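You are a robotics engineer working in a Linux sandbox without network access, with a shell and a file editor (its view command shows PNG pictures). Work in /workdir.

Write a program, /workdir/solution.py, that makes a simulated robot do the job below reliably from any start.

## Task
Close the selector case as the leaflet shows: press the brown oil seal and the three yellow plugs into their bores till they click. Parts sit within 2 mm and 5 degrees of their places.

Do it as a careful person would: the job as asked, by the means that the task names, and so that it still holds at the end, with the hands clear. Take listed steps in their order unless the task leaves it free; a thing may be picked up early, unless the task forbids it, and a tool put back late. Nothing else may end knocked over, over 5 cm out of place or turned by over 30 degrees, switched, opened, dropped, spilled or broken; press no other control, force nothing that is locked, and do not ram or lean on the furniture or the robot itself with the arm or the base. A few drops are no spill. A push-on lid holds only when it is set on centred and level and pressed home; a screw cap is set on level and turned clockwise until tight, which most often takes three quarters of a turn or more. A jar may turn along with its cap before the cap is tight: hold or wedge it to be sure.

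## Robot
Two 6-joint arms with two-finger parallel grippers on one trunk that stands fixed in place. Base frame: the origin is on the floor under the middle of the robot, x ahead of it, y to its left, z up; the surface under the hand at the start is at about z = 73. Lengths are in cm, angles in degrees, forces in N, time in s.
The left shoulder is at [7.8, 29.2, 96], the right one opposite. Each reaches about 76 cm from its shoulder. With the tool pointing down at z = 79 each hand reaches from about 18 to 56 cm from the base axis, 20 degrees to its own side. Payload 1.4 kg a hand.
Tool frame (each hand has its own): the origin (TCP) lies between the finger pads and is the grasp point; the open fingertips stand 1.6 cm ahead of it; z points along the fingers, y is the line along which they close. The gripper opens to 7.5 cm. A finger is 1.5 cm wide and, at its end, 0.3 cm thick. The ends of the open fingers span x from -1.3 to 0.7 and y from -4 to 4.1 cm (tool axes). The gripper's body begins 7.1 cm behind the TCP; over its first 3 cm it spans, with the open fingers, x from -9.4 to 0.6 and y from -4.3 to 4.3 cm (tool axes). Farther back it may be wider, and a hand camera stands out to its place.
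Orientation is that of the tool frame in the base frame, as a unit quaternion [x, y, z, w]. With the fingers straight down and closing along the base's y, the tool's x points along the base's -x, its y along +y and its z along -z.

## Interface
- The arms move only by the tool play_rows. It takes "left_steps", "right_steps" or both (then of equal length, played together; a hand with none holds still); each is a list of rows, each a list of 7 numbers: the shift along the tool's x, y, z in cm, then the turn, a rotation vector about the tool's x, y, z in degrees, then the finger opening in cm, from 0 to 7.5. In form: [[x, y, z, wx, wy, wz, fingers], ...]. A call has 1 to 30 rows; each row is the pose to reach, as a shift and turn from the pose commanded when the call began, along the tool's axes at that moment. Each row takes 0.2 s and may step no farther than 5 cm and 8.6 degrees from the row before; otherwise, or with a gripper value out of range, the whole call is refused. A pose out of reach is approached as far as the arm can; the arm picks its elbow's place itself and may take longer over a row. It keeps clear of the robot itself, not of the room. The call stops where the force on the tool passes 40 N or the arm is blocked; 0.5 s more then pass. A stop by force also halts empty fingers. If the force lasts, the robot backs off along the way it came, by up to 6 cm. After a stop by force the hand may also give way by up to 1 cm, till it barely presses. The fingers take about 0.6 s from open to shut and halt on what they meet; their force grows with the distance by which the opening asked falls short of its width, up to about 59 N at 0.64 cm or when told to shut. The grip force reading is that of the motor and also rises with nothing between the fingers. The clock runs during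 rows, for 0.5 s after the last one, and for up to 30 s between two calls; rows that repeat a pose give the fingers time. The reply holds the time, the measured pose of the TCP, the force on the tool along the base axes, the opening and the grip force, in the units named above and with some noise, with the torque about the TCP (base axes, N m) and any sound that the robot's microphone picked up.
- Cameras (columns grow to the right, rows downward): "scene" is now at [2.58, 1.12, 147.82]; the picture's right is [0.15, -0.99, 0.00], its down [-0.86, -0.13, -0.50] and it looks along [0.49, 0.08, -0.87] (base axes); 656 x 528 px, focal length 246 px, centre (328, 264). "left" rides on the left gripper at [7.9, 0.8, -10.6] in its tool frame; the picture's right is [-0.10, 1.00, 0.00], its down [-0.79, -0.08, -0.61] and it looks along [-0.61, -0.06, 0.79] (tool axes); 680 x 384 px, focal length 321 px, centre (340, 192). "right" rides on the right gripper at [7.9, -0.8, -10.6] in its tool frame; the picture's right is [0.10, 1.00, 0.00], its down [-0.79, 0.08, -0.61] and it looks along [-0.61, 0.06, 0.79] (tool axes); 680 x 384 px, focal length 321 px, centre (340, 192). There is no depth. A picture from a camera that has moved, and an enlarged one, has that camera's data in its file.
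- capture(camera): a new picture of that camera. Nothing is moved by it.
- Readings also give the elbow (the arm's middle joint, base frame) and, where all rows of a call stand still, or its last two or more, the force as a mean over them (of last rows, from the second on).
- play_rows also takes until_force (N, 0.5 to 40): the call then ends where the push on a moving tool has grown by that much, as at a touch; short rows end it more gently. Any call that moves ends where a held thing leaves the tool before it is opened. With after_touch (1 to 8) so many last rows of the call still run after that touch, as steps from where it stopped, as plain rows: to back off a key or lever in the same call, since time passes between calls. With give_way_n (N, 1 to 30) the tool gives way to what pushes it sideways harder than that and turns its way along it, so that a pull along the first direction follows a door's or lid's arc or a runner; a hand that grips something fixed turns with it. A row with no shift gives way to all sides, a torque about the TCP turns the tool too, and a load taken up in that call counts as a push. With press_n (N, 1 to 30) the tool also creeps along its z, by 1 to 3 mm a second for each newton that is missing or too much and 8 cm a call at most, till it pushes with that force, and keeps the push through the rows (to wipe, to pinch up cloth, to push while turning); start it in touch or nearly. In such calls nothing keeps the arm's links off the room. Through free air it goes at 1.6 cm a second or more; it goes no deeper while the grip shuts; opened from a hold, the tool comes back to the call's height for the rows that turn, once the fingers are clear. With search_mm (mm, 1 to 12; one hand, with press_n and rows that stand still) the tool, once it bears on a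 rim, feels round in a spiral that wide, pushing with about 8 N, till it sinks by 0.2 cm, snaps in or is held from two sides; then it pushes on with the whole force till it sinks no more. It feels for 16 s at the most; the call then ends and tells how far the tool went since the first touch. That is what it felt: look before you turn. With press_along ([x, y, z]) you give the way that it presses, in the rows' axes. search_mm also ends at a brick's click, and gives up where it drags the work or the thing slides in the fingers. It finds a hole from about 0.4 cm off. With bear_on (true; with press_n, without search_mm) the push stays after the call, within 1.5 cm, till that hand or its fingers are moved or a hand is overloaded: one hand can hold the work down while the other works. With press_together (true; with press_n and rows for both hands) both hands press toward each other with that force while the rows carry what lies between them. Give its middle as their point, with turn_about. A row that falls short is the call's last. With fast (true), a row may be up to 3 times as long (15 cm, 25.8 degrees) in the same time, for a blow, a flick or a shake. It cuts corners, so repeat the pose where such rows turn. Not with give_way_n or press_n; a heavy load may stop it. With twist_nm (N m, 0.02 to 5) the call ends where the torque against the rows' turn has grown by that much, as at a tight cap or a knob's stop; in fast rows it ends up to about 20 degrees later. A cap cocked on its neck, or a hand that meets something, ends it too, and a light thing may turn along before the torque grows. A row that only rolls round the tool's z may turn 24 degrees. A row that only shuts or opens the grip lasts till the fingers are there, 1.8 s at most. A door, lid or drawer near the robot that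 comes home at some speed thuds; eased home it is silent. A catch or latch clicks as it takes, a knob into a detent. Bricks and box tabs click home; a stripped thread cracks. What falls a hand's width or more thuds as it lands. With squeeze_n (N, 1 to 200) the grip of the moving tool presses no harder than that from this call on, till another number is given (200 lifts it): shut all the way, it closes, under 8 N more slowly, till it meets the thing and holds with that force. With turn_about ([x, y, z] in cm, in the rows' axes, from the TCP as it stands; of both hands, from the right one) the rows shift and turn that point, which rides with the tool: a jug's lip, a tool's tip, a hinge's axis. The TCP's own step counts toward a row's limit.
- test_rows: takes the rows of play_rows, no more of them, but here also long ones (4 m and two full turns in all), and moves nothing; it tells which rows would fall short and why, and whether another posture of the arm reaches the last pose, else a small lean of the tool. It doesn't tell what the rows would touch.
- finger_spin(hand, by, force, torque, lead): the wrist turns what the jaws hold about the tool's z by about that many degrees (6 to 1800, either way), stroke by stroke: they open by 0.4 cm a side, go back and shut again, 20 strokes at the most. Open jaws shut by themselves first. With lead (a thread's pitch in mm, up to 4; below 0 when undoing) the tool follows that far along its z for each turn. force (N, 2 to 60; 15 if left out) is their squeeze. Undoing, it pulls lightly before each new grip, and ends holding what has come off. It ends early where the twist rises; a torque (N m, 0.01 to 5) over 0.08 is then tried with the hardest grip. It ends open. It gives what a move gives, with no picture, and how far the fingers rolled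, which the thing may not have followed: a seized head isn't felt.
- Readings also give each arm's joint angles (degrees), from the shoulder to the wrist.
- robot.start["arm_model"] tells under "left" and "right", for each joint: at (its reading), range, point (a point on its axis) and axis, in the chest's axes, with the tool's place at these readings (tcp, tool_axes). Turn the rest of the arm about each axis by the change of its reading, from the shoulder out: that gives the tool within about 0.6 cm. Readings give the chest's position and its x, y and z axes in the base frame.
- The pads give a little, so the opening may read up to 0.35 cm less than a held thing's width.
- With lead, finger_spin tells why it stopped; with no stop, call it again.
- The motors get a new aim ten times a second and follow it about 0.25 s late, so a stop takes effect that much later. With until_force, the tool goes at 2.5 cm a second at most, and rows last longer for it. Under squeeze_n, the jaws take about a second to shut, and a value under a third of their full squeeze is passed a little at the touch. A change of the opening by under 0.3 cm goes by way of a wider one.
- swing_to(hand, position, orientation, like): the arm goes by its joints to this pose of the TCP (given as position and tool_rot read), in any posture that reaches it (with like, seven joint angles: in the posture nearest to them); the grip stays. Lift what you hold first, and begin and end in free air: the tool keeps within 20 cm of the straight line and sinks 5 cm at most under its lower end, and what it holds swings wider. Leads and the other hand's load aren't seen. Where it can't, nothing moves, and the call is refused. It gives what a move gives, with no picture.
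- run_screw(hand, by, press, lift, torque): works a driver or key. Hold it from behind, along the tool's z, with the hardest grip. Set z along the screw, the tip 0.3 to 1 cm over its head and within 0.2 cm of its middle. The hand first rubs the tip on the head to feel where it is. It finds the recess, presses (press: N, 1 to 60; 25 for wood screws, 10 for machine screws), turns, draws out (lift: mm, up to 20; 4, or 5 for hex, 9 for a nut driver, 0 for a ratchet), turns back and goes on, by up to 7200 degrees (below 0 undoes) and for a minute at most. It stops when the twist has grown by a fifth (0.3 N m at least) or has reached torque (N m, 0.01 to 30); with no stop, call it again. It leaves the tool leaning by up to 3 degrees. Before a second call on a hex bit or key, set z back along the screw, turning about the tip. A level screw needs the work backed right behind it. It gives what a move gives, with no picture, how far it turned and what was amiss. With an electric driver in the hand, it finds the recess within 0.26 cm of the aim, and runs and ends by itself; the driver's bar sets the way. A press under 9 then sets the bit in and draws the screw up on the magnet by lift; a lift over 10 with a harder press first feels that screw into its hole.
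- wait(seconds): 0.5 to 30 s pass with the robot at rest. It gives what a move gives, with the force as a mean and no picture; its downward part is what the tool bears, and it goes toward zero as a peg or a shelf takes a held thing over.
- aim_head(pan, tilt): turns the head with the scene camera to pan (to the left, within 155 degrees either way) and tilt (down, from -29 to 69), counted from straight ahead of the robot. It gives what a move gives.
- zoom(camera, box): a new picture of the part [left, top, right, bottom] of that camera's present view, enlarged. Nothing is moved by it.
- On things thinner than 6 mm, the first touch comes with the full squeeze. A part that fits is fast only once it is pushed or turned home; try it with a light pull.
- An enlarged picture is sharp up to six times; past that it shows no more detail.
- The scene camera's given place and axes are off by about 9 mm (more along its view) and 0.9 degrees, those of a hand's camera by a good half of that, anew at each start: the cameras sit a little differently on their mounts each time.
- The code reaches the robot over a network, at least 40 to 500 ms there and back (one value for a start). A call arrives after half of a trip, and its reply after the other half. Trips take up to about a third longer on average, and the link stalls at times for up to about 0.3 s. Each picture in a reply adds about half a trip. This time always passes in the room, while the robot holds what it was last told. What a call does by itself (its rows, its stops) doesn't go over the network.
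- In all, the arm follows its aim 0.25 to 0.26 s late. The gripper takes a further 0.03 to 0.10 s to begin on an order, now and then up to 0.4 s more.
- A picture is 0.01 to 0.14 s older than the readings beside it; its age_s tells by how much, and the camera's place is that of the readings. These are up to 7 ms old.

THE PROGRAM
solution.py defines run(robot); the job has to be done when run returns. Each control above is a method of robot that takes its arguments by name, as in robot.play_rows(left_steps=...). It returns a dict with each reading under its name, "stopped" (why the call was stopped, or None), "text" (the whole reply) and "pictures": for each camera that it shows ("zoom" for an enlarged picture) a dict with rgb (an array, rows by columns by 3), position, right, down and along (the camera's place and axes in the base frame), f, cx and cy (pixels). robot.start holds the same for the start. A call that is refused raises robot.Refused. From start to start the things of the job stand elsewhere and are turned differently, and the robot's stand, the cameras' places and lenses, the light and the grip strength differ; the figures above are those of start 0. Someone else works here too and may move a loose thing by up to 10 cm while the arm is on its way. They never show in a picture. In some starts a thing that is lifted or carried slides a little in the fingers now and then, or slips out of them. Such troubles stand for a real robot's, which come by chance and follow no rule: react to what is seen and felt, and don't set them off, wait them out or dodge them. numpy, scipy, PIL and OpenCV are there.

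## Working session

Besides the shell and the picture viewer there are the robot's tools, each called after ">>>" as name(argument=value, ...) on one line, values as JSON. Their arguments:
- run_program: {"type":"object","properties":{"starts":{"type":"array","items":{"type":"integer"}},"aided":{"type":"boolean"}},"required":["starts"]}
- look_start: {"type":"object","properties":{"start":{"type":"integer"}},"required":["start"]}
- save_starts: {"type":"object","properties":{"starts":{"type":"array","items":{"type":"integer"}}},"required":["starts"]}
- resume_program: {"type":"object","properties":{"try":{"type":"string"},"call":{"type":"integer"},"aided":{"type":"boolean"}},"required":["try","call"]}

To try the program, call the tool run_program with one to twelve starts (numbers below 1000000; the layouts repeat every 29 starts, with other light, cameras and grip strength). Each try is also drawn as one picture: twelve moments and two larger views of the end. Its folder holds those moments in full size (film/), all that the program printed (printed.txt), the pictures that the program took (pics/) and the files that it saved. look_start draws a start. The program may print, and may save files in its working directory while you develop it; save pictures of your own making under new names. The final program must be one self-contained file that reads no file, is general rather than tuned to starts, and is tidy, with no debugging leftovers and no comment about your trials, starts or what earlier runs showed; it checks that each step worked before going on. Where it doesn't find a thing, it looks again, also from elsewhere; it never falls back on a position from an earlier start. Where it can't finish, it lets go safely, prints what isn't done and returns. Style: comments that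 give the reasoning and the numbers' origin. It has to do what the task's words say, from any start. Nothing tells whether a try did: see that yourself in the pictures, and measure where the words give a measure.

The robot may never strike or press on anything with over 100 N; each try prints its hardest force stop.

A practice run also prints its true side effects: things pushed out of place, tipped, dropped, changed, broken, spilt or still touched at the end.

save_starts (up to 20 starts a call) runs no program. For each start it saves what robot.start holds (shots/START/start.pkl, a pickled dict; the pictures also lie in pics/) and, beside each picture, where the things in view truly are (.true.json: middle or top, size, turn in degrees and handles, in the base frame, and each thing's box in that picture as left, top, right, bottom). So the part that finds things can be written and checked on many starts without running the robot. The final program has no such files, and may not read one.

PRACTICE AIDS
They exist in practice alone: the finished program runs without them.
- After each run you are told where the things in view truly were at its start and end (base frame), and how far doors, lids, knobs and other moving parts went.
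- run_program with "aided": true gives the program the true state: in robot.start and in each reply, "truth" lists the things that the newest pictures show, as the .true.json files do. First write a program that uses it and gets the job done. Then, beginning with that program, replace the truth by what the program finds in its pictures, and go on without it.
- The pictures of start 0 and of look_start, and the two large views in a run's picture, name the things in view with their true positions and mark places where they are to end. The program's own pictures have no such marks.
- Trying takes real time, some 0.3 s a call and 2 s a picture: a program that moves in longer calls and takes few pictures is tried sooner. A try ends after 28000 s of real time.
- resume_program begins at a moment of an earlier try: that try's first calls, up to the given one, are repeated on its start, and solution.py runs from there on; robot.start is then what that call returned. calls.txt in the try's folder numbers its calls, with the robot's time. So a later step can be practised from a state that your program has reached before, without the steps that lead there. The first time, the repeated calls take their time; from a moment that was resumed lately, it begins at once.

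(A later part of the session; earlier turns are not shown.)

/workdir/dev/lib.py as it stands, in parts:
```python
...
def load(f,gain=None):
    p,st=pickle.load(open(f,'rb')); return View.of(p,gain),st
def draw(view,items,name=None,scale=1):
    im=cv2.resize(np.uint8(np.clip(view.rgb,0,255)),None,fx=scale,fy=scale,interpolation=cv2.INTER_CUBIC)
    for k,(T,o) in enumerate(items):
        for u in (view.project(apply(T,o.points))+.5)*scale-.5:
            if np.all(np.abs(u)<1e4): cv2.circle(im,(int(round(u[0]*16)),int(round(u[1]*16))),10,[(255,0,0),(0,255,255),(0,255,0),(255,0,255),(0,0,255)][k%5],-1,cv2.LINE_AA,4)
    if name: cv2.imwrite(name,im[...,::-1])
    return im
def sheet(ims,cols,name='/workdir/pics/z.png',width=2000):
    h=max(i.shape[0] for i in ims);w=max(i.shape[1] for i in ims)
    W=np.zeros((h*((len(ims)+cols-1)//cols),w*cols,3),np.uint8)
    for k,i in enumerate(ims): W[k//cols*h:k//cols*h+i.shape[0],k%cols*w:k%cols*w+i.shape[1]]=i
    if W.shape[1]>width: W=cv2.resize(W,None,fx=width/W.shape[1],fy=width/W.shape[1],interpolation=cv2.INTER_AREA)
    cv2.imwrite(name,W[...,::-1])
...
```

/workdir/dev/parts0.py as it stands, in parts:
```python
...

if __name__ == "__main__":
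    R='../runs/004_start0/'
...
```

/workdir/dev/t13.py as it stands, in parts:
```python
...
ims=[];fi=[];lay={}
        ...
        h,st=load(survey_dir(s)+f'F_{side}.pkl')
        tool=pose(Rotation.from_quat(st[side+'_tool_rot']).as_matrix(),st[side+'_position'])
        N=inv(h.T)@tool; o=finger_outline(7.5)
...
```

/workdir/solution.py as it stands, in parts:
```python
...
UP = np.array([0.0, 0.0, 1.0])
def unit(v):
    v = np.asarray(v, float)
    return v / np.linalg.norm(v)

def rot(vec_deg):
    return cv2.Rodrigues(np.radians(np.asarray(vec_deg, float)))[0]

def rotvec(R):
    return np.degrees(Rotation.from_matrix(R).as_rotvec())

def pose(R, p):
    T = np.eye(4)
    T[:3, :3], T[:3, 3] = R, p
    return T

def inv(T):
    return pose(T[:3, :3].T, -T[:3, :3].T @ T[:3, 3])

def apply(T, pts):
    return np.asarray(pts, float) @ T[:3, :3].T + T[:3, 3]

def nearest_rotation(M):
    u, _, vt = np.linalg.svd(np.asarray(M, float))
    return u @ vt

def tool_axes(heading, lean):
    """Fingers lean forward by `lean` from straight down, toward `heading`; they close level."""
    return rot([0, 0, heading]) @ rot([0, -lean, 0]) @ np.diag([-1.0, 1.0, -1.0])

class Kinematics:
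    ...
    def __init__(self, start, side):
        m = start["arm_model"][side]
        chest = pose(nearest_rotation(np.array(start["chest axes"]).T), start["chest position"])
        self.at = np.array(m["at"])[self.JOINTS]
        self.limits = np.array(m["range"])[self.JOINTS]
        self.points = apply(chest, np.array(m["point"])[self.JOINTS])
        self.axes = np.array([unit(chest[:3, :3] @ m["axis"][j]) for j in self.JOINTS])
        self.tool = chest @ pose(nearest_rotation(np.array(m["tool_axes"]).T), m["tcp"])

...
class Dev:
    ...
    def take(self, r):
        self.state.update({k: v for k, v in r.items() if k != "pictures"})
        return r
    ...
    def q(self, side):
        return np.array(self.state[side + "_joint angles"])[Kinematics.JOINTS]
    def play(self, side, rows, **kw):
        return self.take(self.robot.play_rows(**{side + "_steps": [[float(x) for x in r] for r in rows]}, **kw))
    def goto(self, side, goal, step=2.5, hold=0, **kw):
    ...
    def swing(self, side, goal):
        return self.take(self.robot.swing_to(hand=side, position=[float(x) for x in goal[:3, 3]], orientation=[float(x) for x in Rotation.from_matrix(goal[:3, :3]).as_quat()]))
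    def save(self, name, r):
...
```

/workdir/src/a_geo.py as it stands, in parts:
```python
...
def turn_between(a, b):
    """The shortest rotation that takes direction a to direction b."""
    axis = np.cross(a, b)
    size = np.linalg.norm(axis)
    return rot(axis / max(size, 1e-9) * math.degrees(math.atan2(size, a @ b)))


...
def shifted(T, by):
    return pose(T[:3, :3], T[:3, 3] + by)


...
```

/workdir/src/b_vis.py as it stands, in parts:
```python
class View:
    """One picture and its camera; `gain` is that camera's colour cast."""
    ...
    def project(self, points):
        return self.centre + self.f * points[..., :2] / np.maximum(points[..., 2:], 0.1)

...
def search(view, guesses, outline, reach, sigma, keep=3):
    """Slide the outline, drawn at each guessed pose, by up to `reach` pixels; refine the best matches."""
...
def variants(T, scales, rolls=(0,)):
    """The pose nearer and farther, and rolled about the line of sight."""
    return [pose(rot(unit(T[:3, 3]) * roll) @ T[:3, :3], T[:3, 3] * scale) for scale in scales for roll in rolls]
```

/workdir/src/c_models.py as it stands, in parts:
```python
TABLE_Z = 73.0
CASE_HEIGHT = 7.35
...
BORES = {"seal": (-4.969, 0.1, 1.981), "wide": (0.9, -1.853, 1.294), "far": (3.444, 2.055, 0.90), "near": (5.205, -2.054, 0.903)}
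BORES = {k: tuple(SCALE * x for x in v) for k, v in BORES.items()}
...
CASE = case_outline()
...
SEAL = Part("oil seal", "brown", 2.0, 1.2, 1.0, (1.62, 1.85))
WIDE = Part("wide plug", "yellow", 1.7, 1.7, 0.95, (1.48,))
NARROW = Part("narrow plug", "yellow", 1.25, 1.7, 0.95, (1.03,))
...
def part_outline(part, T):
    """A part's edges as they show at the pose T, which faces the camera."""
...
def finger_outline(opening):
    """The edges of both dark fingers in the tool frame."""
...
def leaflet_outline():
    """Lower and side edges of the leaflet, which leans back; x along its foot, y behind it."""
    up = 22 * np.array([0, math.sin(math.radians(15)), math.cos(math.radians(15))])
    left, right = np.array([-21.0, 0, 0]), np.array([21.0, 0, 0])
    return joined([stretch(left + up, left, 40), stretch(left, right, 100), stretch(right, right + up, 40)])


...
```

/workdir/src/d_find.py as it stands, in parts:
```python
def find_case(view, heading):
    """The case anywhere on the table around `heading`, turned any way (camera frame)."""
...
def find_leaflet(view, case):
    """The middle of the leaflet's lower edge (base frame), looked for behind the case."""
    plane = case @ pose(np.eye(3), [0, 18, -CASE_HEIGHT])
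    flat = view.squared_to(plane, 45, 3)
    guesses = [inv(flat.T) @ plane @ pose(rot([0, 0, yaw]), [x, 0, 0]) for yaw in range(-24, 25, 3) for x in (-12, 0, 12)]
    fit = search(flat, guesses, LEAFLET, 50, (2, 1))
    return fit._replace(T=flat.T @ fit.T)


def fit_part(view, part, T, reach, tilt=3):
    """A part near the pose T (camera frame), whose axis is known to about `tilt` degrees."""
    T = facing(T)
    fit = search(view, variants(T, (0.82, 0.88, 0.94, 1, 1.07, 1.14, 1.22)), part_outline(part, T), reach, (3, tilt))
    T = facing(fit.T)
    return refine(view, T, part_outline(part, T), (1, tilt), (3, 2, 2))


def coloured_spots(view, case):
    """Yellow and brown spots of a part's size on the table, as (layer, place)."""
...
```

View /workdir/pics/z.png

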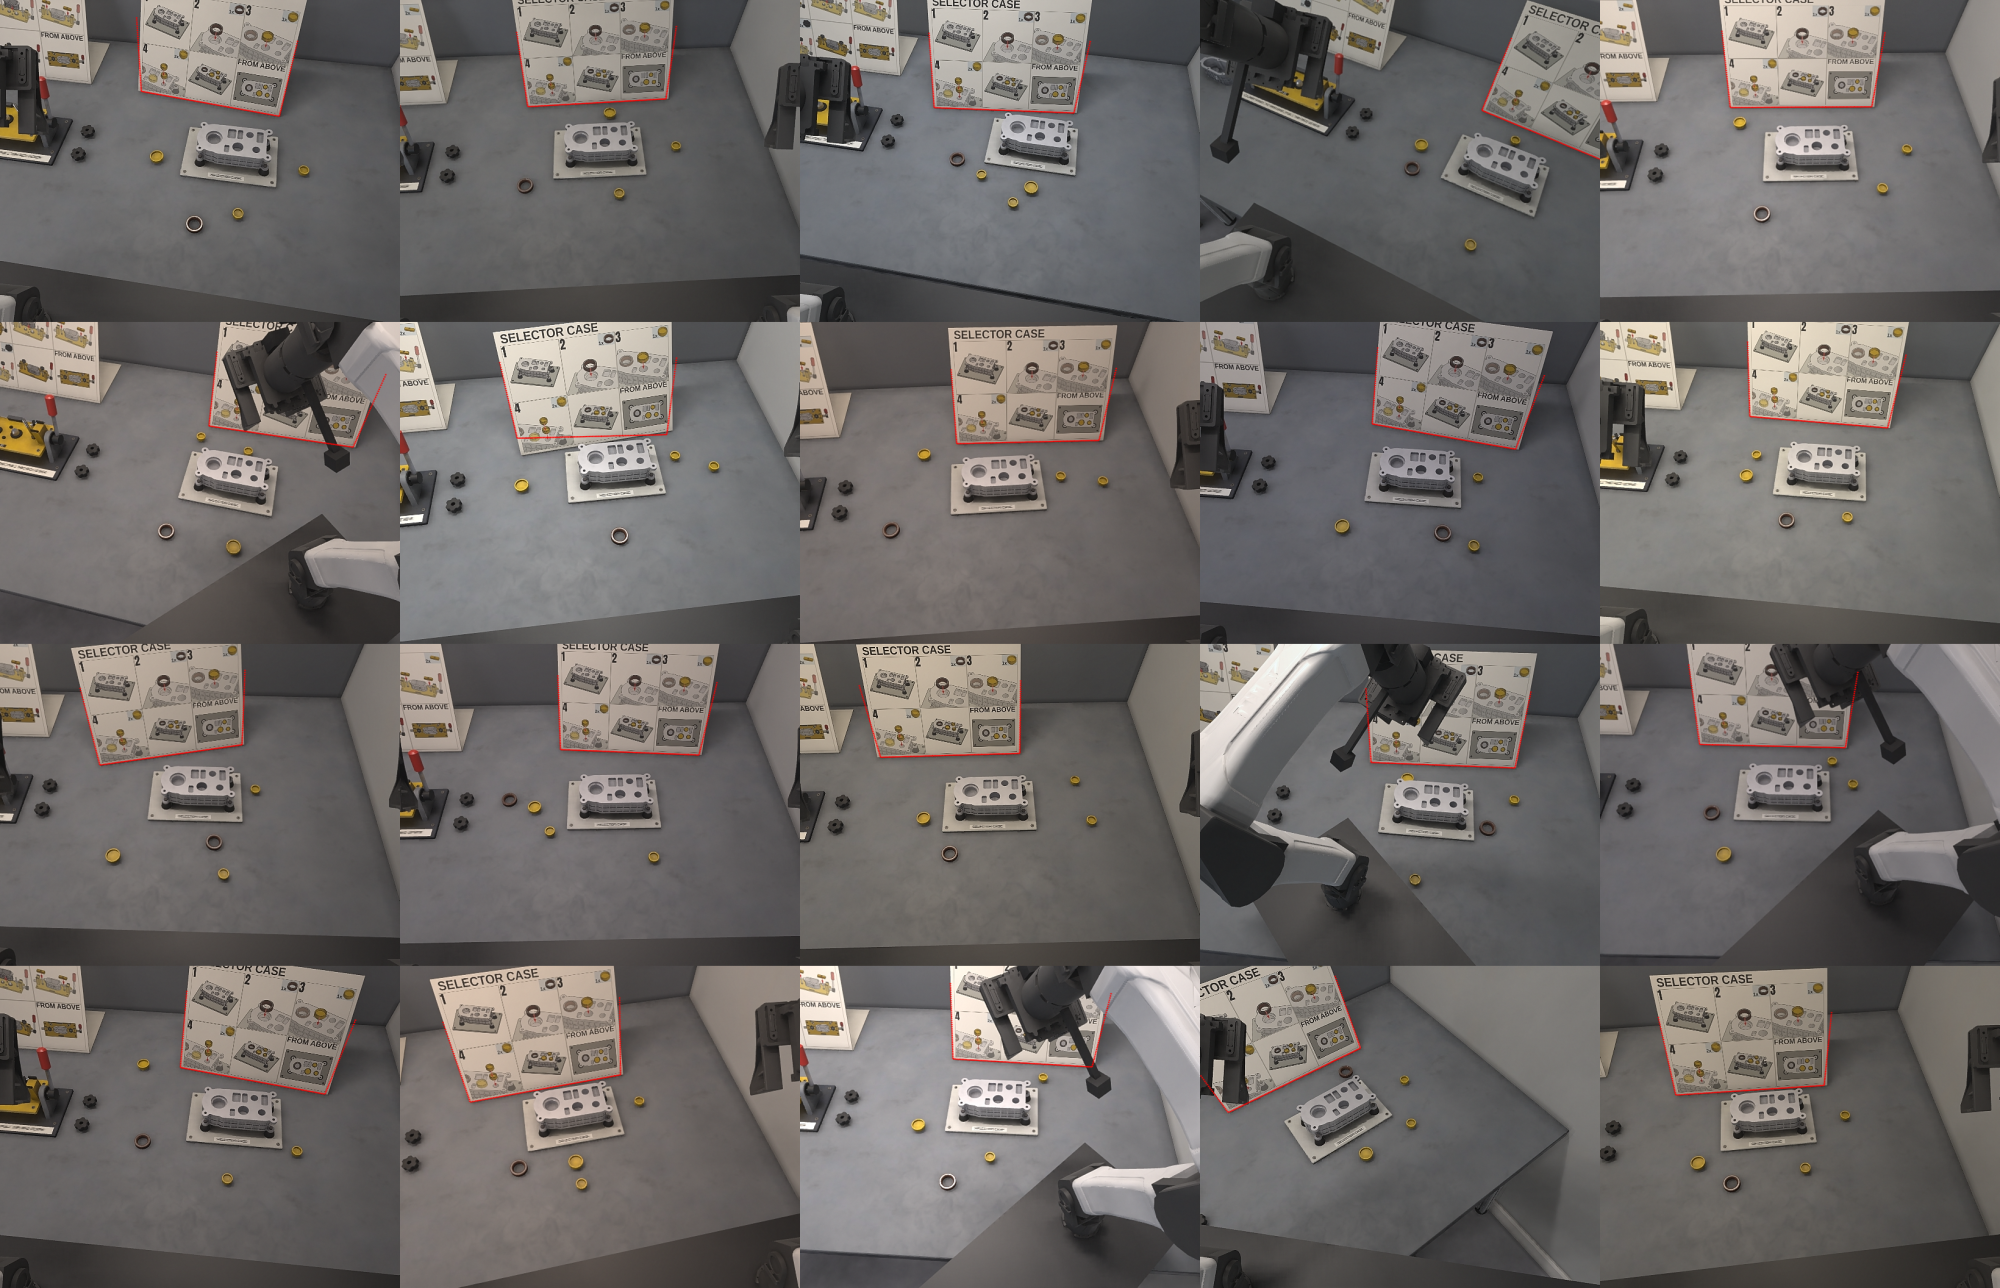

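```bash
cd /workdir/src; python - <<'E'
s=open('c_models.py').read()
s=s.replace("math.radians(15)","math.radians(27)")
open('c_models.py','w').write(s)
s=open('d_find.py').read()
s=s.replace("LEAFLET, 50, (2, 1))","LEAFLET, 50, (2, 1), keep=6)")
open('d_find.py','w').write(s)
E
cd ../dev; python t13.py | grep -v '^  ' | cut -c1-70
cd ../src; cat > e_arm.py <<'E'


class Trouble(Exception):
    """A step did not work; the message tells what was seen or felt."""


class Link:
    """The robot, its newest readings, and each camera's colour cast."""

    def __init__(self, robot):
        self.robot, self.now = robot, dict(robot.start)
        self.gain = {name: View.of(picture).gain for name, picture in robot.start["pictures"].items()}

    def call(self, control, **arguments):
        try:
            reply = getattr(self.robot, control)(**arguments)
        except self.robot.Refused as refusal:
            raise Trouble(f"{control} was refused: {refusal}") from None
        self.now.update(reply)
        return reply

    def capture(self, camera):
        return View.of(self.call("capture", camera=camera)["pictures"][camera], self.gain[camera])

    def zoom(self, camera, size, middle, times):
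        half = size / np.clip(times, 1, 6) / 2
        middle = np.clip(middle, half, size - half)
        box = [int(round(x)) for x in (*(middle - half), *(middle + half))]
        return View.of(self.call("zoom", camera=camera, box=box)["pictures"]["zoom"], self.gain[camera])


class Kinematics:
    JOINTS = [0, 1, 3, 4, 5, 6]  # the model lists a seventh joint, which can't move

    def __init__(self, start, side):
        model = start["arm_model"][side]
        chest = pose(nearest_rotation(np.array(start["chest axes"]).T), start["chest position"])
        self.at = np.array(model["at"])[self.JOINTS]
        self.limits = np.array(model["range"])[self.JOINTS]
        self.points = apply(chest, np.array(model["point"])[self.JOINTS])
        self.axes = unit(np.array(model["axis"])[self.JOINTS] @ chest[:3, :3].T)
        self.tool = chest @ pose(nearest_rotation(np.array(model["tool_axes"]).T), model["tcp"])

    def forward(self, q):
        """The tool's pose, and its shift and turn (cm, degrees) for a degree of each joint."""
        T, points, axes = np.eye(4), [], []
        for axis, point, angle in zip(self.axes, self.points, q - self.at):
            points.append(apply(T, point))
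            axes.append(T[:3, :3] @ axis)
            R = rot(axis * angle)
            T = T @ pose(R, point - R @ point)
        T = T @ self.tool
        return T, np.c_[np.radians(np.cross(axes, T[:3, 3] - points)), axes].T

    def solve(self, goal, q):
        """The joint angles near q that reach the goal, or None."""
        weight = np.repeat([1, 1 / 3], 3)  # three degrees count as a centimetre
        for _ in range(40):
            T, J = self.forward(q)
            miss = weight * np.r_[goal[:3, 3] - T[:3, 3], rotvec(goal[:3, :3] @ T[:3, :3].T)]
            if np.linalg.norm(miss) < 0.003:
                return q
            J = weight[:, None] * J
            step = J.T @ np.linalg.solve(J @ J.T + 1e-4 * np.eye(6), miss)
            q = np.clip(q + step * min(1, 20 / np.abs(step).max()), *self.limits.T)
        return None


class Arm:
    """One arm. Poses are true ones, in the frame of the survey, unless they are called read."""

    def __init__(self, link, side):
        self.link, self.side = link, side
        self.kin = Kinematics(link.robot.start, side)
        self.base = self.kin.points[0]
        self.opening = 7.5
        self.shift, self.twist = np.zeros(3), np.eye(3)  # true against read: place, and turn in the tool
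        self.command = self.read
        # Friction leaves each joint this far behind its aim, moving up and moving down (degrees).
        self.lag = {1: np.array([0.45, 1.65, 0.75, 1.2, 1.0, 0.9]), -1: -np.array([0.45, 2.2, 1.0, 1.3, 1.0, 0.9])}
        self.lens = View.of(link.robot.start["pictures"][side])
        self.mount = inv(self.read) @ self.lens.T

    def reading(self, name):
        return np.array(self.link.now[f"{self.side}_{name}"])

    @property
    def read(self):
        """The pose by the motors; joint angles and position together make up for their rounding."""
        return self.kin.forward(self.q)[0]

    @property
    def q(self):
        q = self.reading("joint angles")[Kinematics.JOINTS]
        T, J = self.kin.forward(q)
        return q + J[:3].T @ np.linalg.solve(J[:3] @ J[:3].T + 1e-3 * np.eye(3), self.reading("position") - T[:3, 3])

    @property
    def T(self):
        read = self.read
        return pose(read[:3, :3] @ self.twist, read[:3, 3] + self.shift)

    def as_read(self, T):
        return pose(T[:3, :3] @ self.twist.T, T[:3, 3] - self.shift)

    def correct(self, T):
        """The hand was seen to stand at T."""
        read = self.read
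        self.shift, self.twist = T[:3, 3] - read[:3, 3], read[:3, :3].T @ T[:3, :3]

    def joints_for(self, T):
        read = self.as_read(T)
        bearing = math.degrees(math.atan2(*(read[:2, 3] - self.base[:2])[::-1]))
        return self.kin.solve(read, np.array([bearing, 40.0, 80, 40, 90, 0]))

    def play(self, commands, **options):
        """Command these read poses one after the other, with rows put between where a step is too long."""
        rows, last = [], self.command
        for T in commands:
            D = inv(last) @ T
            move, turn = D[:3, 3], rotvec(D[:3, :3])
            n = max(1, math.ceil(np.linalg.norm(move) / 3), math.ceil(np.linalg.norm(turn) / 6))
            rows += [last @ pose(rot(turn * k / n), move * k / n) for k in range(1, n + 1)]
            last = T
        for k in range(0, len(rows), 30):
            steps = [inv(self.command) @ T for T in rows[k:k + 30]]
            steps = [[*map(float, D[:3, 3]), *map(float, rotvec(D[:3, :3])), self.opening] for D in steps]
            reply = self.link.call("play_rows", **{f"{self.side}_steps": steps}, **options)
            self.command = rows[k:k + 30][-1]
            if reply["stopped"]:
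                break
        return reply

    def swing(self, T):
        read = self.as_read(T)
        self.link.call("swing_to", hand=self.side, position=read[:3, 3].tolist(),
                       orientation=Rotation.from_matrix(read[:3, :3]).as_quat().tolist())
        self.command = read
        self.link.call("wait", seconds=0.7)

    def grip(self, opening, **options):
        self.opening = float(opening)
        return self.play([self.command] * 4, **options)

    def settle_at(self, T):
        """Come down on T with a run-up of every joint."""
        target = self.joints_for(T)
        if target is None:
            raise Trouble("a pose is out of reach")
        J = self.kin.forward(target)[1]
        sinking = np.linalg.solve(J.T @ J + 1e-4 * np.eye(6), -J[2])
        way = np.where(sinking < -0.1, -1, 1)
        lag, backing = (np.where(w > 0, self.lag[1], self.lag[-1]) for w in (way, -way))
        run = way * np.maximum(np.abs(1.2 * sinking), [0.8, 1, 1, 1.2, 1.2, 1.2])
        aims = [target - run + backing] * 3 + [target + lag - run * k / 6 for k in (6, 5, 4, 3, 2, 1, 0, 0, 0)]
        reply = self.play([self.kin.forward(aim)[0] for aim in aims])
        if reply["stopped"]:
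            raise Trouble(f"the {self.side} arm was stopped: {reply['stopped']}")
        behind = target + lag - self.q
        for w in (1, -1):
            self.lag[w] += np.where(way == w, 0.4 * (behind - lag), 0)

    def look(self, at=None, half=None):
        """A picture of the hand camera; enlarged to `half` cm above and below the point `at` (camera frame)."""
        if at is None:
            view = self.link.capture(self.side)
        else:
            view = self.link.zoom(self.side, self.lens.size, self.lens.project(at), self.lens.size[1] / 2 / self.lens.f * at[2] / half)
        view.T = self.T @ self.mount
        return view

    def find_own_fingers(self):
        fit = search(self.look(), variants(inv(self.mount), (0.92, 0.96, 1, 1.04, 1.08)), finger_outline(7.5), 45, (1, 0.7))
        if fit.share < 0.5:
            raise Trouble(f"the {self.side} camera does not show its fingers")
        self.mount = inv(fit.T)
E
cat > /workdir/dev/dbg.py <<'E'

import pickle
np.set_printoptions(linewidth=200, suppress=True, precision=2)
_N = [0]
def note(*a): print(*a, flush=True)
def keep(tag, view, *items):
    _N[0] += 1
    pickle.dump(dict(rgb=np.uint8(view.rgb), f=view.f, centre=view.centre, T=view.T, gain=view.gain, items=[(T, tuple(o)) for T, o in items]), open(f"v{_N[0]:03d}_{tag}.pkl", "wb"))
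    return _N[0]
E
cat > /workdir/dev/x1.py <<'E'

class Job:
    def __init__(self, robot):
        self.link = Link(robot)
        self.arms = {s: Arm(self.link, s) for s in ("left", "right")}
        self.heading = robot.start["head pan, tilt"][0]
        self.lens = View.of(robot.start["pictures"]["scene"])
        self.seated = []
    def park(self, arm):
        h = self.heading if arm.base[1] * self.heading < 0 else self.heading / 3
        arm.swing(pose(tool_axes(h, 35), np.r_[arm.base[:2], 110] + 23 * rot([0, 0, h])[:, 0]))
    def survey(self):
        for arm in self.arms.values(): self.park(arm)
        self.link.call("aim_head", pan=self.heading, tilt=57)
        v = self.link.zoom("scene", self.lens.size, self.lens.size / 2, 560 / self.lens.f)
        fit = find_case(v, self.heading); T = v.T @ fit.T
        d = T[:3, 3] - v.T[:3, 3]
        self.case = pose(turn_between(T[:3, 2], UP) @ T[:3, :3], T[:3, 3] + d / d[2] * (TABLE_Z + CASE_HEIGHT - T[2, 3]))
        self.fix = inv(v.T) @ self.case @ inv(fit.T); v.T = v.T @ self.fix
        self.sceneT = v.T
        self.leaflet = find_leaflet(v, self.case).T
        self.spots = [(l, p) for l, p in coloured_spots(v, self.case) if apply(inv(self.leaflet), p)[1] < 0]
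        self.found = []
        for l, p in self.spots:
            if any(np.linalg.norm(p - T[:3, 3]) < 3 for _, T in self.found): continue
            z = self.link.zoom("scene", self.lens.size, self.lens.project(apply(inv(v.T), p)), 6); z.T = z.T @ self.fix
            for part in (SEAL, WIDE, NARROW):
                if part.layer != l: continue
                g = inv(z.T) @ pose(np.eye(3), [p[0], p[1], TABLE_Z + part.height])
                f = fit_part(z, part, g, 40, 1); W = z.T @ f.T
                note("scene", part.name, "%.2f %.2f" % f[1:], W[:3, 3], keep("scene", z, (f.T, part_outline(part, f.T))))
                if f.share > 0.5 and abs(W[2, 3] - TABLE_Z - part.height) < 6:
                    d = W[:3, 3] - z.T[:3, 3]
                    self.found.append((part, pose(np.eye(3), W[:3, 3] + d / d[2] * (TABLE_Z + part.height - W[2, 3]))))
        for arm in self.arms.values(): arm.find_own_fingers()
    def bearing(self, arm, p):
        d = p[:2] - arm.base[:2]
        return math.degrees(math.atan2(d[1], d[0]))
    def see_case(self, arm, wide=False, half=None):
        T = inv(arm.T @ arm.mount) @ self.case
        v = arm.look()
        if wide:
            f = search(v, variants(T, (0.8, 0.9, 1, 1.11, 1.24), (-6, 0, 6)), CASE, 100, (3, 5))
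        else:
            f = search(v, variants(T, (0.96, 1, 1.04)), CASE, 25, (1, 2))
        n = keep("case", v, (f.T, CASE))
        if f.share < 0.4: raise Trouble("case not seen")
        arm.correct(self.case @ inv(f.T) @ inv(arm.mount))
        note("  case", n, "%.2f %.2f" % f[1:], "shift", arm.shift, "twist", rotvec(arm.twist))
    def see_part(self, arm, part, W, half, reach=1.5, tilt=3):
        T = inv(arm.T @ arm.mount) @ W
        v = arm.look(T[:3, 3], half)
        f = fit_part(v, part, T, reach * v.f / T[2, 3], tilt)
        n = keep("part", v, (f.T, part_outline(part, f.T)))
        note("  part", n, "%.2f %.2f" % f[1:], (v.T @ f.T)[:3, 3], np.degrees((v.T @ f.T)[:2, 2]), "in tool", (arm.mount @ f.T)[:3, 3], np.degrees((arm.mount @ f.T)[:3, 2]))
        if f.share < 0.4: raise Trouble("part not seen")
        return v.T @ f.T
    def pick(self, arm, part, W, lean, depth):
        arm.grip(2 * part.radius + 3)
        h = self.bearing(arm, self.case[:3, 3])
        arm.swing(pose(tool_axes(h, 25), self.case[:3, 3] + [0, 0, 12] - 2 * rot([0, 0, h])[:, 0]))
        self.see_case(arm, True)
        h = self.bearing(arm, W[:3, 3]); R = tool_axes(h, lean)
        def grasp(W): return pose(R, W[:3, 3] - depth * UP - 0.2 * rot([0, 0, h])[:, 0] - R @ [0.65, 0, 1.6])
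        arm.swing(shifted(grasp(W), 17 * UP))
        arm.play([arm.as_read(shifted(grasp(W), 5 * UP))] * 3)
        W = self.see_part(arm, part, W, 6, 3)
        arm.settle_at(shifted(grasp(W), 2 * UP))
        for k in range(4):
            W = self.see_part(arm, part, W, 3.5)
            e = arm.T[:3, 3] - grasp(W)[:3, 3]
            note("  grasp err", rot([0, 0, -h]) @ e)
            if np.all(np.abs(rot([0, 0, -h]) @ e) < [0.2, 0.25, 0.12]): break
            arm.settle_at(grasp(W))
        r = arm.grip(0); note(r["text"])
        W = self.see_part(arm, part, W, 3.5)
        held = inv(arm.T) @ W
        r = arm.play([shifted(arm.command, 17 * UP)] * 2); note(r["text"])
        return inv(arm.T) @ self.see_part(arm, part, arm.T @ held, 2.8, 0.7)
    def align(self, arm, part, held, bore, tries=6):
        B = apply(self.case, [*BORES[bore][:2], 0]); h = self.bearing(arm, B)
        def over(gap):
            R = tool_axes(h, 25); R = turn_between(R @ held[:3, 2], UP) @ R
            return pose(R, B + (gap + part.height) * UP - R @ held[:3, 3])
        def err():
            P = arm.T @ held
            return rot([0, 0, -h]) @ (apply(P, [0, 0, -part.height]) - B), rot([0, 0, -h]) @ np.degrees(P[:3, 2] - UP)
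        arm.swing(over(9)); self.see_case(arm, True)
        arm.settle_at(over(2.5)); self.see_case(arm)
        held = inv(arm.T) @ self.see_part(arm, part, arm.T @ held, 2.8, 0.7)
        for k in range(tries):
            arm.settle_at(over(0.35)); self.see_case(arm)
            e, t = err(); note("  align", e, t)
            if np.hypot(*e[:2]) < 0.08 and np.hypot(*t[:2]) < 1.5: break
        return held, err
    def truth(self):
        for t in self.link.now.get("truth", []):
            if "plug" in t["name"] or "seal" in t["name"]: note("    truth", t["name"], t["centre"], t["tilt"], t["foot_top_z"])

def run(robot):
    J = Job(robot); J.survey()
    todo = [(SEAL, "seal"), (WIDE, "wide"), (NARROW, "far"), (NARROW, "near")]
    for part, bore in todo:
        k = [i for i, (p, W) in enumerate(J.found) if p is part][0]; W = J.found.pop(k)[1]
        arm = min(J.arms.values(), key=lambda a: np.linalg.norm(a.base[:2] - W[:2, 3]))
        note("==", part.name, arm.side, W[:3, 3])
        try:
            held = J.pick(arm, part, W, 28, 0.6 if part is SEAL else 0.7)
            held, err = J.align(arm, part, held, bore)
            for N in (6, 15, 30):
                r = arm.play([arm.command] * 15, press_n=N, press_along=(arm.command[:3, :3].T @ -UP).tolist()); note(N, r["text"])
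                J.see_case(arm); held = inv(arm.T) @ J.see_part(arm, part, arm.T @ held, 2.8, 0.7); note("  pressed", *err()); J.truth()
            arm.grip(2 * part.radius + 0.8)
            J.see_case(arm); held = inv(arm.T) @ J.see_part(arm, part, arm.T @ held, 2.8, 0.7); note("  released", *err()); J.truth()
        except Trouble as t:
            note("TROUBLE", t); arm.grip(2 * part.radius + 0.8)
        arm.play([shifted(arm.command, 13 * UP)])
        J.park(arm)
E
cat > /workdir/dev/show.py <<'E'
from lib import *
def loadv(f):
    d=pickle.load(open(f,'rb')); return View(np.float32(d['rgb']),d['f'],d['centre'],d['T'],d['gain']),[(T,Outline(*o)) for T,o in d['items']]
def pick(run,n): return glob.glob(f'/workdir/runs/{run}/v{int(n):03d}_*.pkl')[0]
if __name__=='__main__':
    run=sys.argv[1]; ims=[]
    for n in sys.argv[2:]:
        raw=n.endswith('r'); f=pick(run,n.rstrip('r')); v,it=loadv(f)
        im=draw(v,[] if raw else it); cv2.putText(im,n,(5,20),0,0.7,(0,255,0),2); ims.append(im)
    sheet(ims,3 if len(ims)>4 else 2)
E
cd /workdir; cat src/[a-e]_*.py dev/dbg.py dev/x1.py > solution.py; python -c "import solution"
```

```text
0 1.00 0.06 [-9.29 17.8  -7.59] [-2.2   0.6  -4.82] 0.9 [('yellow', [1
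1 1.00 0.05 [ 0.24 18.2  -7.5 ] [-2.19 -0.16  1.07] 0.9 [('yellow', [3
2 1.00 0.06 [-10.03  11.72  -7.49] [-2.15  0.17  7.28] 1.0 [('brown', 
3 0.67 0.04 [10.2  18.1  -7.83] [ 0.32  1.06 -2.47] 1.0 [('yellow', [1
4 1.00 0.07 [-2.26 17.32 -7.39] [-2.25  0.34 -0.19] 1.0 [('yellow', [-
5 0.88 0.07 [10.93 19.15 -7.48] [-1.4   0.26  1.87] 1.1 [('yellow', [-
6 0.95 0.08 [-3.19 10.66 -7.42] [-2.51 -0.26  5.55] 0.9 [('yellow', [1
7 1.00 0.09 [ 9.77 14.93 -7.41] [-2.37  0.   -1.95] 1.0 [('yellow', [-
8 1.00 0.06 [ 6.72 15.66 -7.45] [-2.15  0.5  -8.25] 1.0 [('yellow', [1
9 1.00 0.06 [-2.35 18.69 -7.44] [-2.16  0.3  -1.42] 0.7 [('yellow', [-
10 1.00 0.06 [-7.64 14.59 -7.47] [-2.09 -0.09 12.54] 0.7 [('yellow', [
11 1.00 0.06 [ 5.33 18.82 -7.43] [-2.23  0.08 -4.21] 0.7 [('brown', [-
12 1.00 0.09 [-12.45  18.56  -7.57] [-2.03  0.29  0.89] 0.7 [('yellow'
13 0.91 0.09 [ 2.87 16.68 -7.65] [-1.27 -0.87  2.02] 0.7 [('yellow', [
14 0.92 0.05 [-4.23 17.14 -7.65] [-0.95  1.51  1.11] 0.8 [('yellow', [
15 1.00 0.06 [ 3.55 14.06 -7.44] [-2.33  0.11 -8.38] 0.9 [('yellow', [
16 1.00 0.07 [-5.28 11.11 -7.41] [-2.46  0.2   1.74] 0.8 [('yellow', [
17 0.89 0.07 [ 7.04 17.68 -7.39] [-1.5   0.57 -0.91] 1.0 [('yellow', [
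18 0.85 0.11 [-2.24 19.3  -7.31] [-2.89  0.78 -0.46] 1.0 [('brown', [9
19 1.00 0.08 [-4.07 11.3  -7.49] [-2.5   0.29 -0.91] 0.9 [('yellow', [
```

>>> run_program(starts=[8], aided=true)

```text
start 8: the program ran to its end; ended at 228 s after 168 calls; force stops 1, the hardest at 40 N; side effects: none; picture: runs/012_start8/film.png
truly, at the start (base frame, cm): oil seal middle [38.7, -5.9, 73.6], turned 89.0 degrees; wide bore plug middle [38.2, 17.8, 73.8], turned -174.0 degrees; narrow bore plug middle [54.9, -14.7, 73.8], turned -76.0 degrees; narrow bore plug middle [35.8, -12.9, 73.8], turned 109.0 degrees
truly, at the end (base frame, cm): oil seal middle [38.1, -6.3, 73.6], turned 89.0 degrees; wide bore plug middle [51.7, 0.2, 80.7], turned 174.0 degrees; narrow bore plug middle [55.7, -2.4, 80.6], turned -64.0 degrees; narrow bore plug middle [51.5, -4.2, 80.6], turned 109.0 degrees; star knob middle [47.8, 40.7, 74.0], turned -90.0 degrees
.0, -110.0]
chest position: [-0.04, 0.0, 96.0]
chest axes: [[1.0, 0.0, 0.0005], [0.0, 1.0, 0.0001], [-0.0005, -0.0001, 1.0]]
head pan, tilt: [4.9, 57.1]
heard: snap
stops so far: 1, the hardest at 40 N
  case 71 0.61 0.14 shift [-0.26 -0.84 -0.16] twist [-1.23  1.43  4.8 ]
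  part 72 0.45 0.26 [51.52 -4.39 81.24] [-0.15  1.24] in tool [0.07 0.02 1.02] [-27.2    0.91 -50.42]
  pressed [ 0.02 -0.   -0.73] [-0.44  0.12 -0.  ]
    truth oil seal [38.1, -6.3, 73.6] 0 [73.0, 74.2]
    truth wide bore plug [51.7, 0.2, 80.7] 0 [79.8, 81.5]
    truth narrow bore plug [55.7, -2.4, 80.6] 0 [79.8, 81.5]
    truth narrow bore plug [51.5, -4.2, 80.6] 1 [79.8, 81.5]
30 time: 220.8
left_position: [29.28, 30.35, 111.31]
left_tool_rot: [-0.011, 0.94, -0.002, 0.34]
left_ft_force: [-1.7, -0.3, -0.6]
left_mean force: [0.06, -0.18, 0.1]
left_ft_torque: [0.05, -0.03, -0.02]
left_width: 4.23
left_finger_force: 0.0
left_joint angles: [-1.3, -27.6, 0.0, 99.9, 67.9, 89.4, 0.3]
left_elbow: [-4.59, 29.77, 119.61]
right_position: [51.31, -3.79, 81.66]
right_tool_rot: [-0.28, 0.927, 0.04, 0.246]
right_ft_force: [-13.0, -7.8, 30.6]
right_mean force: [-10.27, -6.59, 26.63]
right_ft_torque: [0.01, 0.36, 0.14]
right_width: 2.32
right_finger_force: 52.3
right_joint angles: [31.0, 46.6, 0.0, 78.8, 25.9, 92.3, -3.2]
right_elbow: [24.29, -18.89, 114.16]
right joints allow a turn about the tool's z of: [120.0, -110.0]
chest position: [-0.09, -0.01, 96.01]
chest axes: [[1.0, 0.0, 0.0008], [0.0, 1.0, 0.0002], [-0.0008, -0.0002, 1.0]]
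head pan, tilt: [4.9, 57.1]
stops so far: 1, the hardest at 40 N
  case 73 0.60 0.14 shift [-0.14 -0.82  0.5 ] twist [-1.15  0.83  4.73]
  part 74 0.47 0.27 [51.8  -4.25 81.06] [-0.79  0.05] in tool [-0.13  0.01  1.31] [-26.28   0.15 -50.91]
  pressed [ 0.03 -0.   -0.74] [-0.54  0.16 -0.  ]
    truth oil seal [38.1, -6.3, 73.6] 0 [73.0, 74.2]
    truth wide bore plug [51.7, 0.2, 80.7] 0 [79.8, 81.5]
    truth narrow bore plug [55.7, -2.4, 80.6] 0 [79.8, 81.5]
    truth narrow bore plug [51.5, -4.2, 80.6] 0 [79.8, 81.5]
  case 75 0.58 0.12 shift [-0.12 -0.84  0.46] twist [-1.23  0.82  4.75]
  part 76 0.53 0.18 [51.41 -4.47 81.28] [-1.15  0.34] in tool [0.23 0.39 0.82] [-26.28   0.72 -50.91]
  released [ 0.12 -0.38 -0.79] [-0.72  0.01 -0.  ]
    truth oil seal [38.1, -6.3, 73.6] 0 [73.0, 74.2]
    truth wide bore plug [51.7, 0.2, 80.7] 0 [79.8, 81.5]
    truth narrow bore plug [55.7, -2.4, 80.6] 0 [79.8, 81.5]
    truth narrow bore plug [51.5, -4.2, 80.6] 0 [79.8, 81.5]
```

```bash
cd /workdir/runs/012_start8; grep -vE '^(left|right)_(tool_rot|ft_torque|elbow|ft_force|finger)|^chest|^head|allow a turn|^stops so|truth|^left_' printed.txt | cut -c1-170 | head -190
```

```text
scene wide plug 0.63 0.38 [ 72.55 -20.35  49.25] 1
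scene narrow plug 0.94 0.16 [ 55.39 -15.13  73.68] 2
scene oil seal 0.97 0.17 [38.95 -6.3  73.49] 3
scene wide plug 0.95 0.16 [38.41 17.45 73.93] 4
scene narrow plug 0.45 0.55 [36.27 16.06 79.12] 5
scene wide plug 0.44 0.52 [ 43.45 -16.77  57.18] 6
scene narrow plug 0.94 0.17 [ 36.15 -13.4   73.8 ] 7
== oil seal right [38.61 -6.23 74.2 ]
  case 8 0.99 0.11 shift [-0.46 -0.52 -0.49] twist [-1.26  1.7   4.58]
  part 9 0.80 0.31 [38.55 -5.98 73.76] [0.24 0.27] in tool [ 3.17 -0.08  6.68] [-27.43   1.03 -50.29]
  part 10 0.72 0.33 [38.48 -5.86 73.77] [0.44 0.29] in tool [1.   0.11 2.77] [-27.24   0.03 -50.4 ]
  grasp err [-0.03 -0.12  1.8 ]
  part 11 0.61 0.48 [38.52 -5.85 73.77] [ 0.02 -0.26] in tool [-0.01 -0.05  1.06] [-26.64  -0.12 -50.72]
  grasp err [-0.13  0.05 -0.19]
  part 12 0.59 0.55 [38.52 -5.85 73.79] [ 0.17 -0.24] in tool [ 0.03 -0.03  1.17] [-26.7   -0.36 -50.69]
  grasp err [-0.14  0.03 -0.07]
time: 35.9
right_position: [38.56, -5.6, 75.32]
right_mean force: [0.68, -0.57, 3.83]
right_width: 3.85
right_joint angles: [38.1, 33.9, 0.0, 120.6, -4.0, 92.4, -2.6]
  part 13 0.48 0.57 [38.42 -5.9  73.85] [-0.06  0.08] in tool [ 0.12 -0.    1.05] [-26.75   0.03 -50.67]
time: 38.1
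right_position: [38.25, -6.05, 90.27]
right_width: 3.85
right_joint angles: [37.9, 15.0, 0.0, 107.2, 29.8, 92.3, -2.9]
  part 14 0.47 0.50 [38.1  -6.36 88.79] [1.31 1.23] in tool [ 0.11 -0.01  1.06] [-27.02   0.04 -50.52]
TROUBLE swing_to was refused: it found no way there; nothing moved
== wide plug left [38.04 17.27 74.7 ]
  case 15 0.99 0.20 shift [-0.08  0.18 -0.85] twist [-1.26  3.88  1.01]
  part 16 0.92 0.21 [38.03 17.44 74.23] [-0.16 -0.25] in tool [3.32 0.06 6.35] [-27.04   0.27 -50.51]
  part 17 0.81 0.11 [37.98 17.24 74.19] [ 0.15 -0.55] in tool [ 0.96 -0.13  2.73] [-26.93  -0.53 -50.57]
  grasp err [-0.04  0.14  1.84]
  part 18 0.78 0.13 [37.88 17.26 74.28] [ 0.07 -0.53] in tool [0.09 0.04 0.86] [-27.03  -0.49 -50.52]
  grasp err [ 0.06 -0.04 -0.21]
  part 19 0.74 0.12 [37.97 17.22 74.22] [ 0.16 -0.64] in tool [ 0.05 -0.01  1.06] [-27.22  -0.47 -50.41]
  grasp err [-0.08  0.01 -0.06]
time: 65.8
right_position: [29.71, -27.43, 111.14]
right_mean force: [0.05, -0.07, 1.07]
right_width: 4.75
right_joint angles: [9.1, -25.4, 0.0, 98.6, 68.4, 93.7, -2.0]
  part 20 0.49 0.27 [37.93 17.18 74.23] [ 0.41 -0.54] in tool [ 0.03 -0.01  1.04] [-27.49  -0.27 -50.27]
time: 68.0
right_position: [29.71, -27.43, 111.12]
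right_width: 4.75
right_joint angles: [9.1, -25.4, 0.0, 98.7, 68.4, 93.7, -2.0]
  part 21 0.58 0.28 [37.13 17.57 89.63] [ 0.71 -0.95] in tool [ 0.11 -0.01  0.95] [-26.41  -0.56 -50.84]
  case 22 0.83 0.17 shift [ 0.09  0.39 -0.98] twist [-1.35  3.77  0.73]
  case 23 0.78 0.16 shift [ 0.17  0.51 -0.84] twist [-1.16  3.8   0.74]
  part 24 0.49 0.30 [51.77 -0.19 85.01] [0.01 1.09] in tool [ 0.05 -0.    1.07] [-26.36   0.03 -50.87]
  case 25 0.68 0.18 shift [ 0.2   0.57 -0.83] twist [-1.18  3.7   0.76]
  align [0.18 0.08 0.76] [-0.55  0.19 -0.  ]
  case 26 0.67 0.18 shift [ 0.19  0.55 -0.82] twist [-1.16  3.73  0.75]
  align [ 0.09 -0.03  0.43] [-0.02 -0.03 -0.  ]
  case 27 0.67 0.18 shift [ 0.19  0.56 -0.82] twist [-1.18  3.73  0.71]
  align [-0.13  0.02  0.33] [ 0.17  0.1  -0.  ]
  case 28 0.66 0.17 shift [ 0.16  0.57 -0.82] twist [-1.19  3.75  0.77]
  align [0.04 0.05 0.5 ] [-0.31 -0.2  -0.  ]
6 time: 93.9
right_position: [29.67, -27.45, 110.94]
right_mean force: [-0.2, -0.12, 0.43]
right_width: 4.75
right_joint angles: [9.1, -25.3, 0.0, 98.9, 68.6, 93.7, -1.9]
heard: snap
  case 29 0.64 0.16 shift [ 0.18  0.59 -0.74] twist [-1.2   3.76  0.78]
  part 30 0.48 0.22 [51.69 -0.27 81.26] [ 0.18 -0.33] in tool [ 0.01 -0.01  1.08] [-26.82   0.11 -50.63]
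  pressed [ 0.14  0.01 -0.8 ] [-0.18 -0.26 -0.  ]
15 time: 98.2
right_position: [29.63, -27.44, 110.92]
right_mean force: [-0.28, -0.09, 0.23]
right_width: 4.75
right_joint angles: [9.1, -25.3, 0.0, 98.9, 68.6, 93.7, -1.9]
  case 31 0.63 0.17 shift [ 0.16  0.63 -0.57] twist [-1.21  3.72  0.75]
  part 32 0.59 0.17 [51.6  -0.21 81.29] [-0.66  0.5 ] in tool [ 0.08 -0.01  1.  ] [-25.87   0.4  -51.12]
  pressed [ 0.14  0.01 -0.8 ] [-0.28 -0.32 -0.  ]
30 time: 102.6
right_position: [29.62, -27.44, 110.9]
right_mean force: [-0.38, -0.11, 0.11]
right_width: 4.75
right_joint angles: [9.1, -25.3, 0.0, 98.9, 68.6, 93.7, -1.9]
  case 33 0.63 0.18 shift [ 0.16  0.67 -0.28] twist [-1.16  3.63  0.85]
  part 34 0.50 0.29 [51.57 -0.19 81.34] [ 0.42 -0.2 ] in tool [ 0.09 -0.01  0.93] [-27.26   0.54 -50.39]
  pressed [ 0.15  0.02 -0.82] [-0.56 -0.45 -0.  ]
  case 35 0.66 0.16 shift [ 0.12  0.47 -0.93] twist [-1.21  3.87  0.83]
  part 36 0.58 0.23 [51.69 -0.26 81.26] [-0.06 -0.01] in tool [ 0.01 -0.01  1.05] [-26.68   0.48 -50.71]
  released [ 0.15  0.02 -0.82] [-0.4 -0.5 -0. ]
== narrow plug right [ 54.67 -14.91  74.7 ]
  case 37 0.91 0.11 shift [-0.47 -0.54 -0.5 ] twist [-1.07  1.59  4.56]
  part 38 0.87 0.18 [ 54.61 -14.8   74.22] [0.19 0.29] in tool [3.43 0.4  6.85] [-27.69   0.16 -50.16]
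  part 39 0.83 0.14 [ 54.64 -14.79  74.2 ] [0.2  0.49] in tool [ 1.29 -0.01  3.04] [-27.38   0.33 -50.33]
  grasp err [0.08 0.01 2.27]
  part 40 0.81 0.10 [ 54.64 -14.73  74.19] [0.23 0.46] in tool [0.31 0.04 1.15] [-27.38   0.39 -50.33]
  grasp err [ 0.1  -0.04  0.14]
  part 41 0.80 0.09 [ 54.65 -14.73  74.19] [0.18 0.51] in tool [0.28 0.04 1.11] [-27.44   0.6  -50.29]
  grasp err [ 0.1  -0.04  0.09]
time: 132.9
right_position: [54.84, -14.21, 75.77]
right_mean force: [1.25, -0.51, 3.73]
right_width: 2.34
right_joint angles: [18.8, 50.2, 0.0, 87.7, 12.3, 91.9, -3.0]
  part 42 0.59 0.13 [ 54.64 -14.67  74.2 ] [0.26 0.25] in tool [ 0.26 -0.    1.07] [-27.48   0.18 -50.27]
time: 135.1
right_position: [54.2, -14.54, 89.28]
right_width: 2.34
right_joint angles: [18.7, 38.8, 0.0, 74.0, 39.8, 91.8, -3.0]
  part 43 0.62 0.22 [ 53.9  -15.03  87.7 ] [0.85 0.32] in tool [ 0.31 -0.01  1.05] [-25.82   0.06 -51.15]
  case 44 0.44 0.08 shift [-0.46 -0.49 -0.44] twist [-0.91  1.64  4.7 ]
  case 45 0.89 0.10 shift [-0.29 -0.85 -0.39] twist [-1.22  1.5   4.71]
  part 46 0.60 0.20 [55.73 -3.04 84.85] [-0.24 -0.33] in tool [ 0.34 -0.01  1.01] [-26.18   0.13 -50.96]
  case 47 0.83 0.11 shift [-0.24 -0.88 -0.38] twist [-1.24  1.49  4.72]
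  align [ 0.04 -0.02  0.58] [-0.19 -0.02 -0.  ]
6 time: 149.5
right_position: [55.67, -1.9, 83.15]
right_mean force: [0.77, -0.4, 6.5]
right_width: 2.35
right_joint angles: [30.3, 57.8, 0.0, 54.6, 38.6, 91.9, -3.5]
  case 48 0.78 0.10 shift [-0.23 -0.87 -0.32] twist [-1.33  1.48  4.77]
  part 49 0.58 0.19 [55.61 -2.68 81.76] [-0.42 -0.68] in tool [ 0.32 -0.01  1.04] [-25.86  -0.32 -51.13]
  pressed [ 0.1   0.   -0.27] [-0.33  0.05 -0.  ]
15 time: 153.9
right_position: [55.66, -1.86, 82.51]
right_mean force: [-1.75, -1.71, 13.52]
right_width: 2.35
right_joint angles: [30.4, 57.9, 0.0, 55.9, 37.0, 92.0, -3.4]
heard: snap
  case 50 0.73 0.11 shift [-0.24 -0.92 -0.18] twist [-1.33  1.43  4.7 ]
  part 51 0.50 0.21 [55.68 -2.64 81.24] [0.82 0.31] in tool [ 0.24 -0.    1.1 ] [-27.48  -0.13 -50.28]
  pressed [ 0.1  -0.   -0.77] [-0.6   0.13 -0.  ]
30 time: 158.2
right_position: [55.63, -1.86, 82.04]
right_mean force: [-9.4, -5.84, 25.51]
right_width: 2.35
right_joint angles: [30.5, 58.4, 0.0, 56.1, 36.5, 92.2, -3.3]
  case 52 0.73 0.11 shift [-0.2  -0.91  0.26] twist [-1.28  1.12  4.71]
  part 53 0.49 0.18 [55.67 -2.64 81.23] [0.47 0.5 ] in tool [0.25 0.   1.08] [-27.4    0.04 -50.32]
  pressed [ 0.11 -0.01 -0.79] [-0.72  0.29 -0.01]
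  case 54 0.69 0.11 shift [-0.26 -0.9  -0.38] twist [-1.22  1.58  4.68]
  part 55 0.65 0.25 [55.65 -2.65 81.25] [0.37 0.06] in tool [0.68 0.15 0.6 ] [-28.    -0.15 -49.99]
  released [ 0.72 -0.16 -0.99] [-1.71  0.16 -0.03]
== narrow plug right [ 35.74 -13.23  74.7 ]
  case 56 0.84 0.10 shift [-0.44 -0.58 -0.51] twist [-1.1   1.67  4.57]
  part 57 0.84 0.18 [ 35.72 -13.35  74.21] [0.18 0.04] in tool [ 3.25 -0.17  6.4 ] [-27.21  -0.27 -50.42]
  part 58 0.82 0.15 [ 35.65 -13.18  74.16] [0.41 0.43] in tool [0.77 0.23 2.65] [-26.66   0.09 -50.72]
  grasp err [-0.15 -0.22  1.69]
  part 59 0.71 0.15 [ 35.54 -13.25  74.23] [-0.79 -0.19] in tool [0.   0.07 0.83] [-25.86   0.08 -51.13]
  grasp err [-0.01 -0.06 -0.28]
  part 60 0.76 0.17 [ 35.69 -13.12  74.15] [0.15 0.47] in tool [-0.15  0.04  1.09] [-27.12   0.39 -50.47]
  grasp err [-0.27 -0.04 -0.12]
  part 61 0.75 0.20 [ 35.54 -13.18  74.21] [-0.95 -0.48] in tool [ 0.22 -0.04  0.91] [-25.9   -0.13 -51.11]
  grasp err [ 0.15  0.04 -0.11]
time: 191.3
right_position: [35.73, -12.69, 75.59]
right_mean force: [0.65, -0.71, 4.66]
right_width: 2.32
right_joint angles: [31.6, 24.5, 0.0, 137.2, -11.3, 92.3, -2.6]
  part 62 0.58 0.14 [ 35.45 -13.2   74.23] [-0.98 -0.54] in tool [ 0.24 -0.01  0.83] [-25.9   -0.09 -51.11]
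time: 193.7
right_position: [35.4, -13.06, 91.04]
right_width: 2.32
right_joint angles: [31.4, 1.0, 0.0, 121.7, 28.8, 92.2, -2.8]
  part 63 0.62 0.13 [ 35.16 -13.55  89.65] [0.22 0.11] in tool [ 0.2  -0.01  0.88] [-26.16  -0.19 -50.98]
  case 64 0.82 0.12 shift [-0.45 -0.46 -0.45] twist [-1.25  1.44  4.59]
  case 65 0.76 0.12 shift [-0.25 -0.78 -0.37] twist [-1.3   1.44  4.78]
  part 66 0.59 0.15 [51.57 -4.78 84.98] [ 0.09 -0.17] in tool [ 0.22 -0.01  0.85] [-26.4   -0.13 -50.85]
  case 67 0.67 0.13 shift [-0.24 -0.82 -0.34] twist [-1.21  1.47  4.78]
  align [ 0.07 -0.08  0.72] [-0.29  0.01 -0.  ]
  case 68 0.65 0.13 shift [-0.27 -0.82 -0.32] twist [-1.32  1.51  4.74]
  align [-0.    0.03  0.41] [-0.21 -0.11 -0.  ]
6 time: 211.9
right_position: [51.42, -3.79, 82.97]
right_mean force: [-0.99, -1.29, 6.65]
right_width: 2.32
right_joint angles: [31.0, 45.5, 0.0, 77.9, 27.5, 92.2, -3.3]
  case 69 0.66 0.13 shift [-0.25 -0.82 -0.28] twist [-1.25  1.5   4.76]
  part 70 0.52 0.18 [51.43 -4.47 81.78] [-1.27 -0.2 ] in tool [ 0.17 -0.    0.94] [-25.56   0.27 -51.28]
  pressed [ 0.02  0.   -0.21] [-0.26  0.05 -0.  ]
15 time: 216.4
right_position: [51.42, -3.77, 82.33]
right_mean force: [-3.82, -2.96, 14.3]
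right_width: 2.32
right_joint angles: [31.0, 45.9, 0.0, 78.6, 26.2, 92.3, -3.3]
heard: snap
  case 71 0.61 0.14 shift [-0.26 -0.84 -0.16] twist [-1.23  1.43  4.8 ]
  part 72 0.45 0.26 [51.52 -4.39 81.24] [-0.15  1.24] in tool [0.07 0.02 1.02] [-27.2    0.91 -50.42]
  pressed [ 0.02 -0.   -0.73] [-0.44  0.12 -0.  ]
30 time: 220.8
right_position: [51.31, -3.79, 81.66]
right_mean force: [-10.27, -6.59, 26.63]
right_width: 2.32
```

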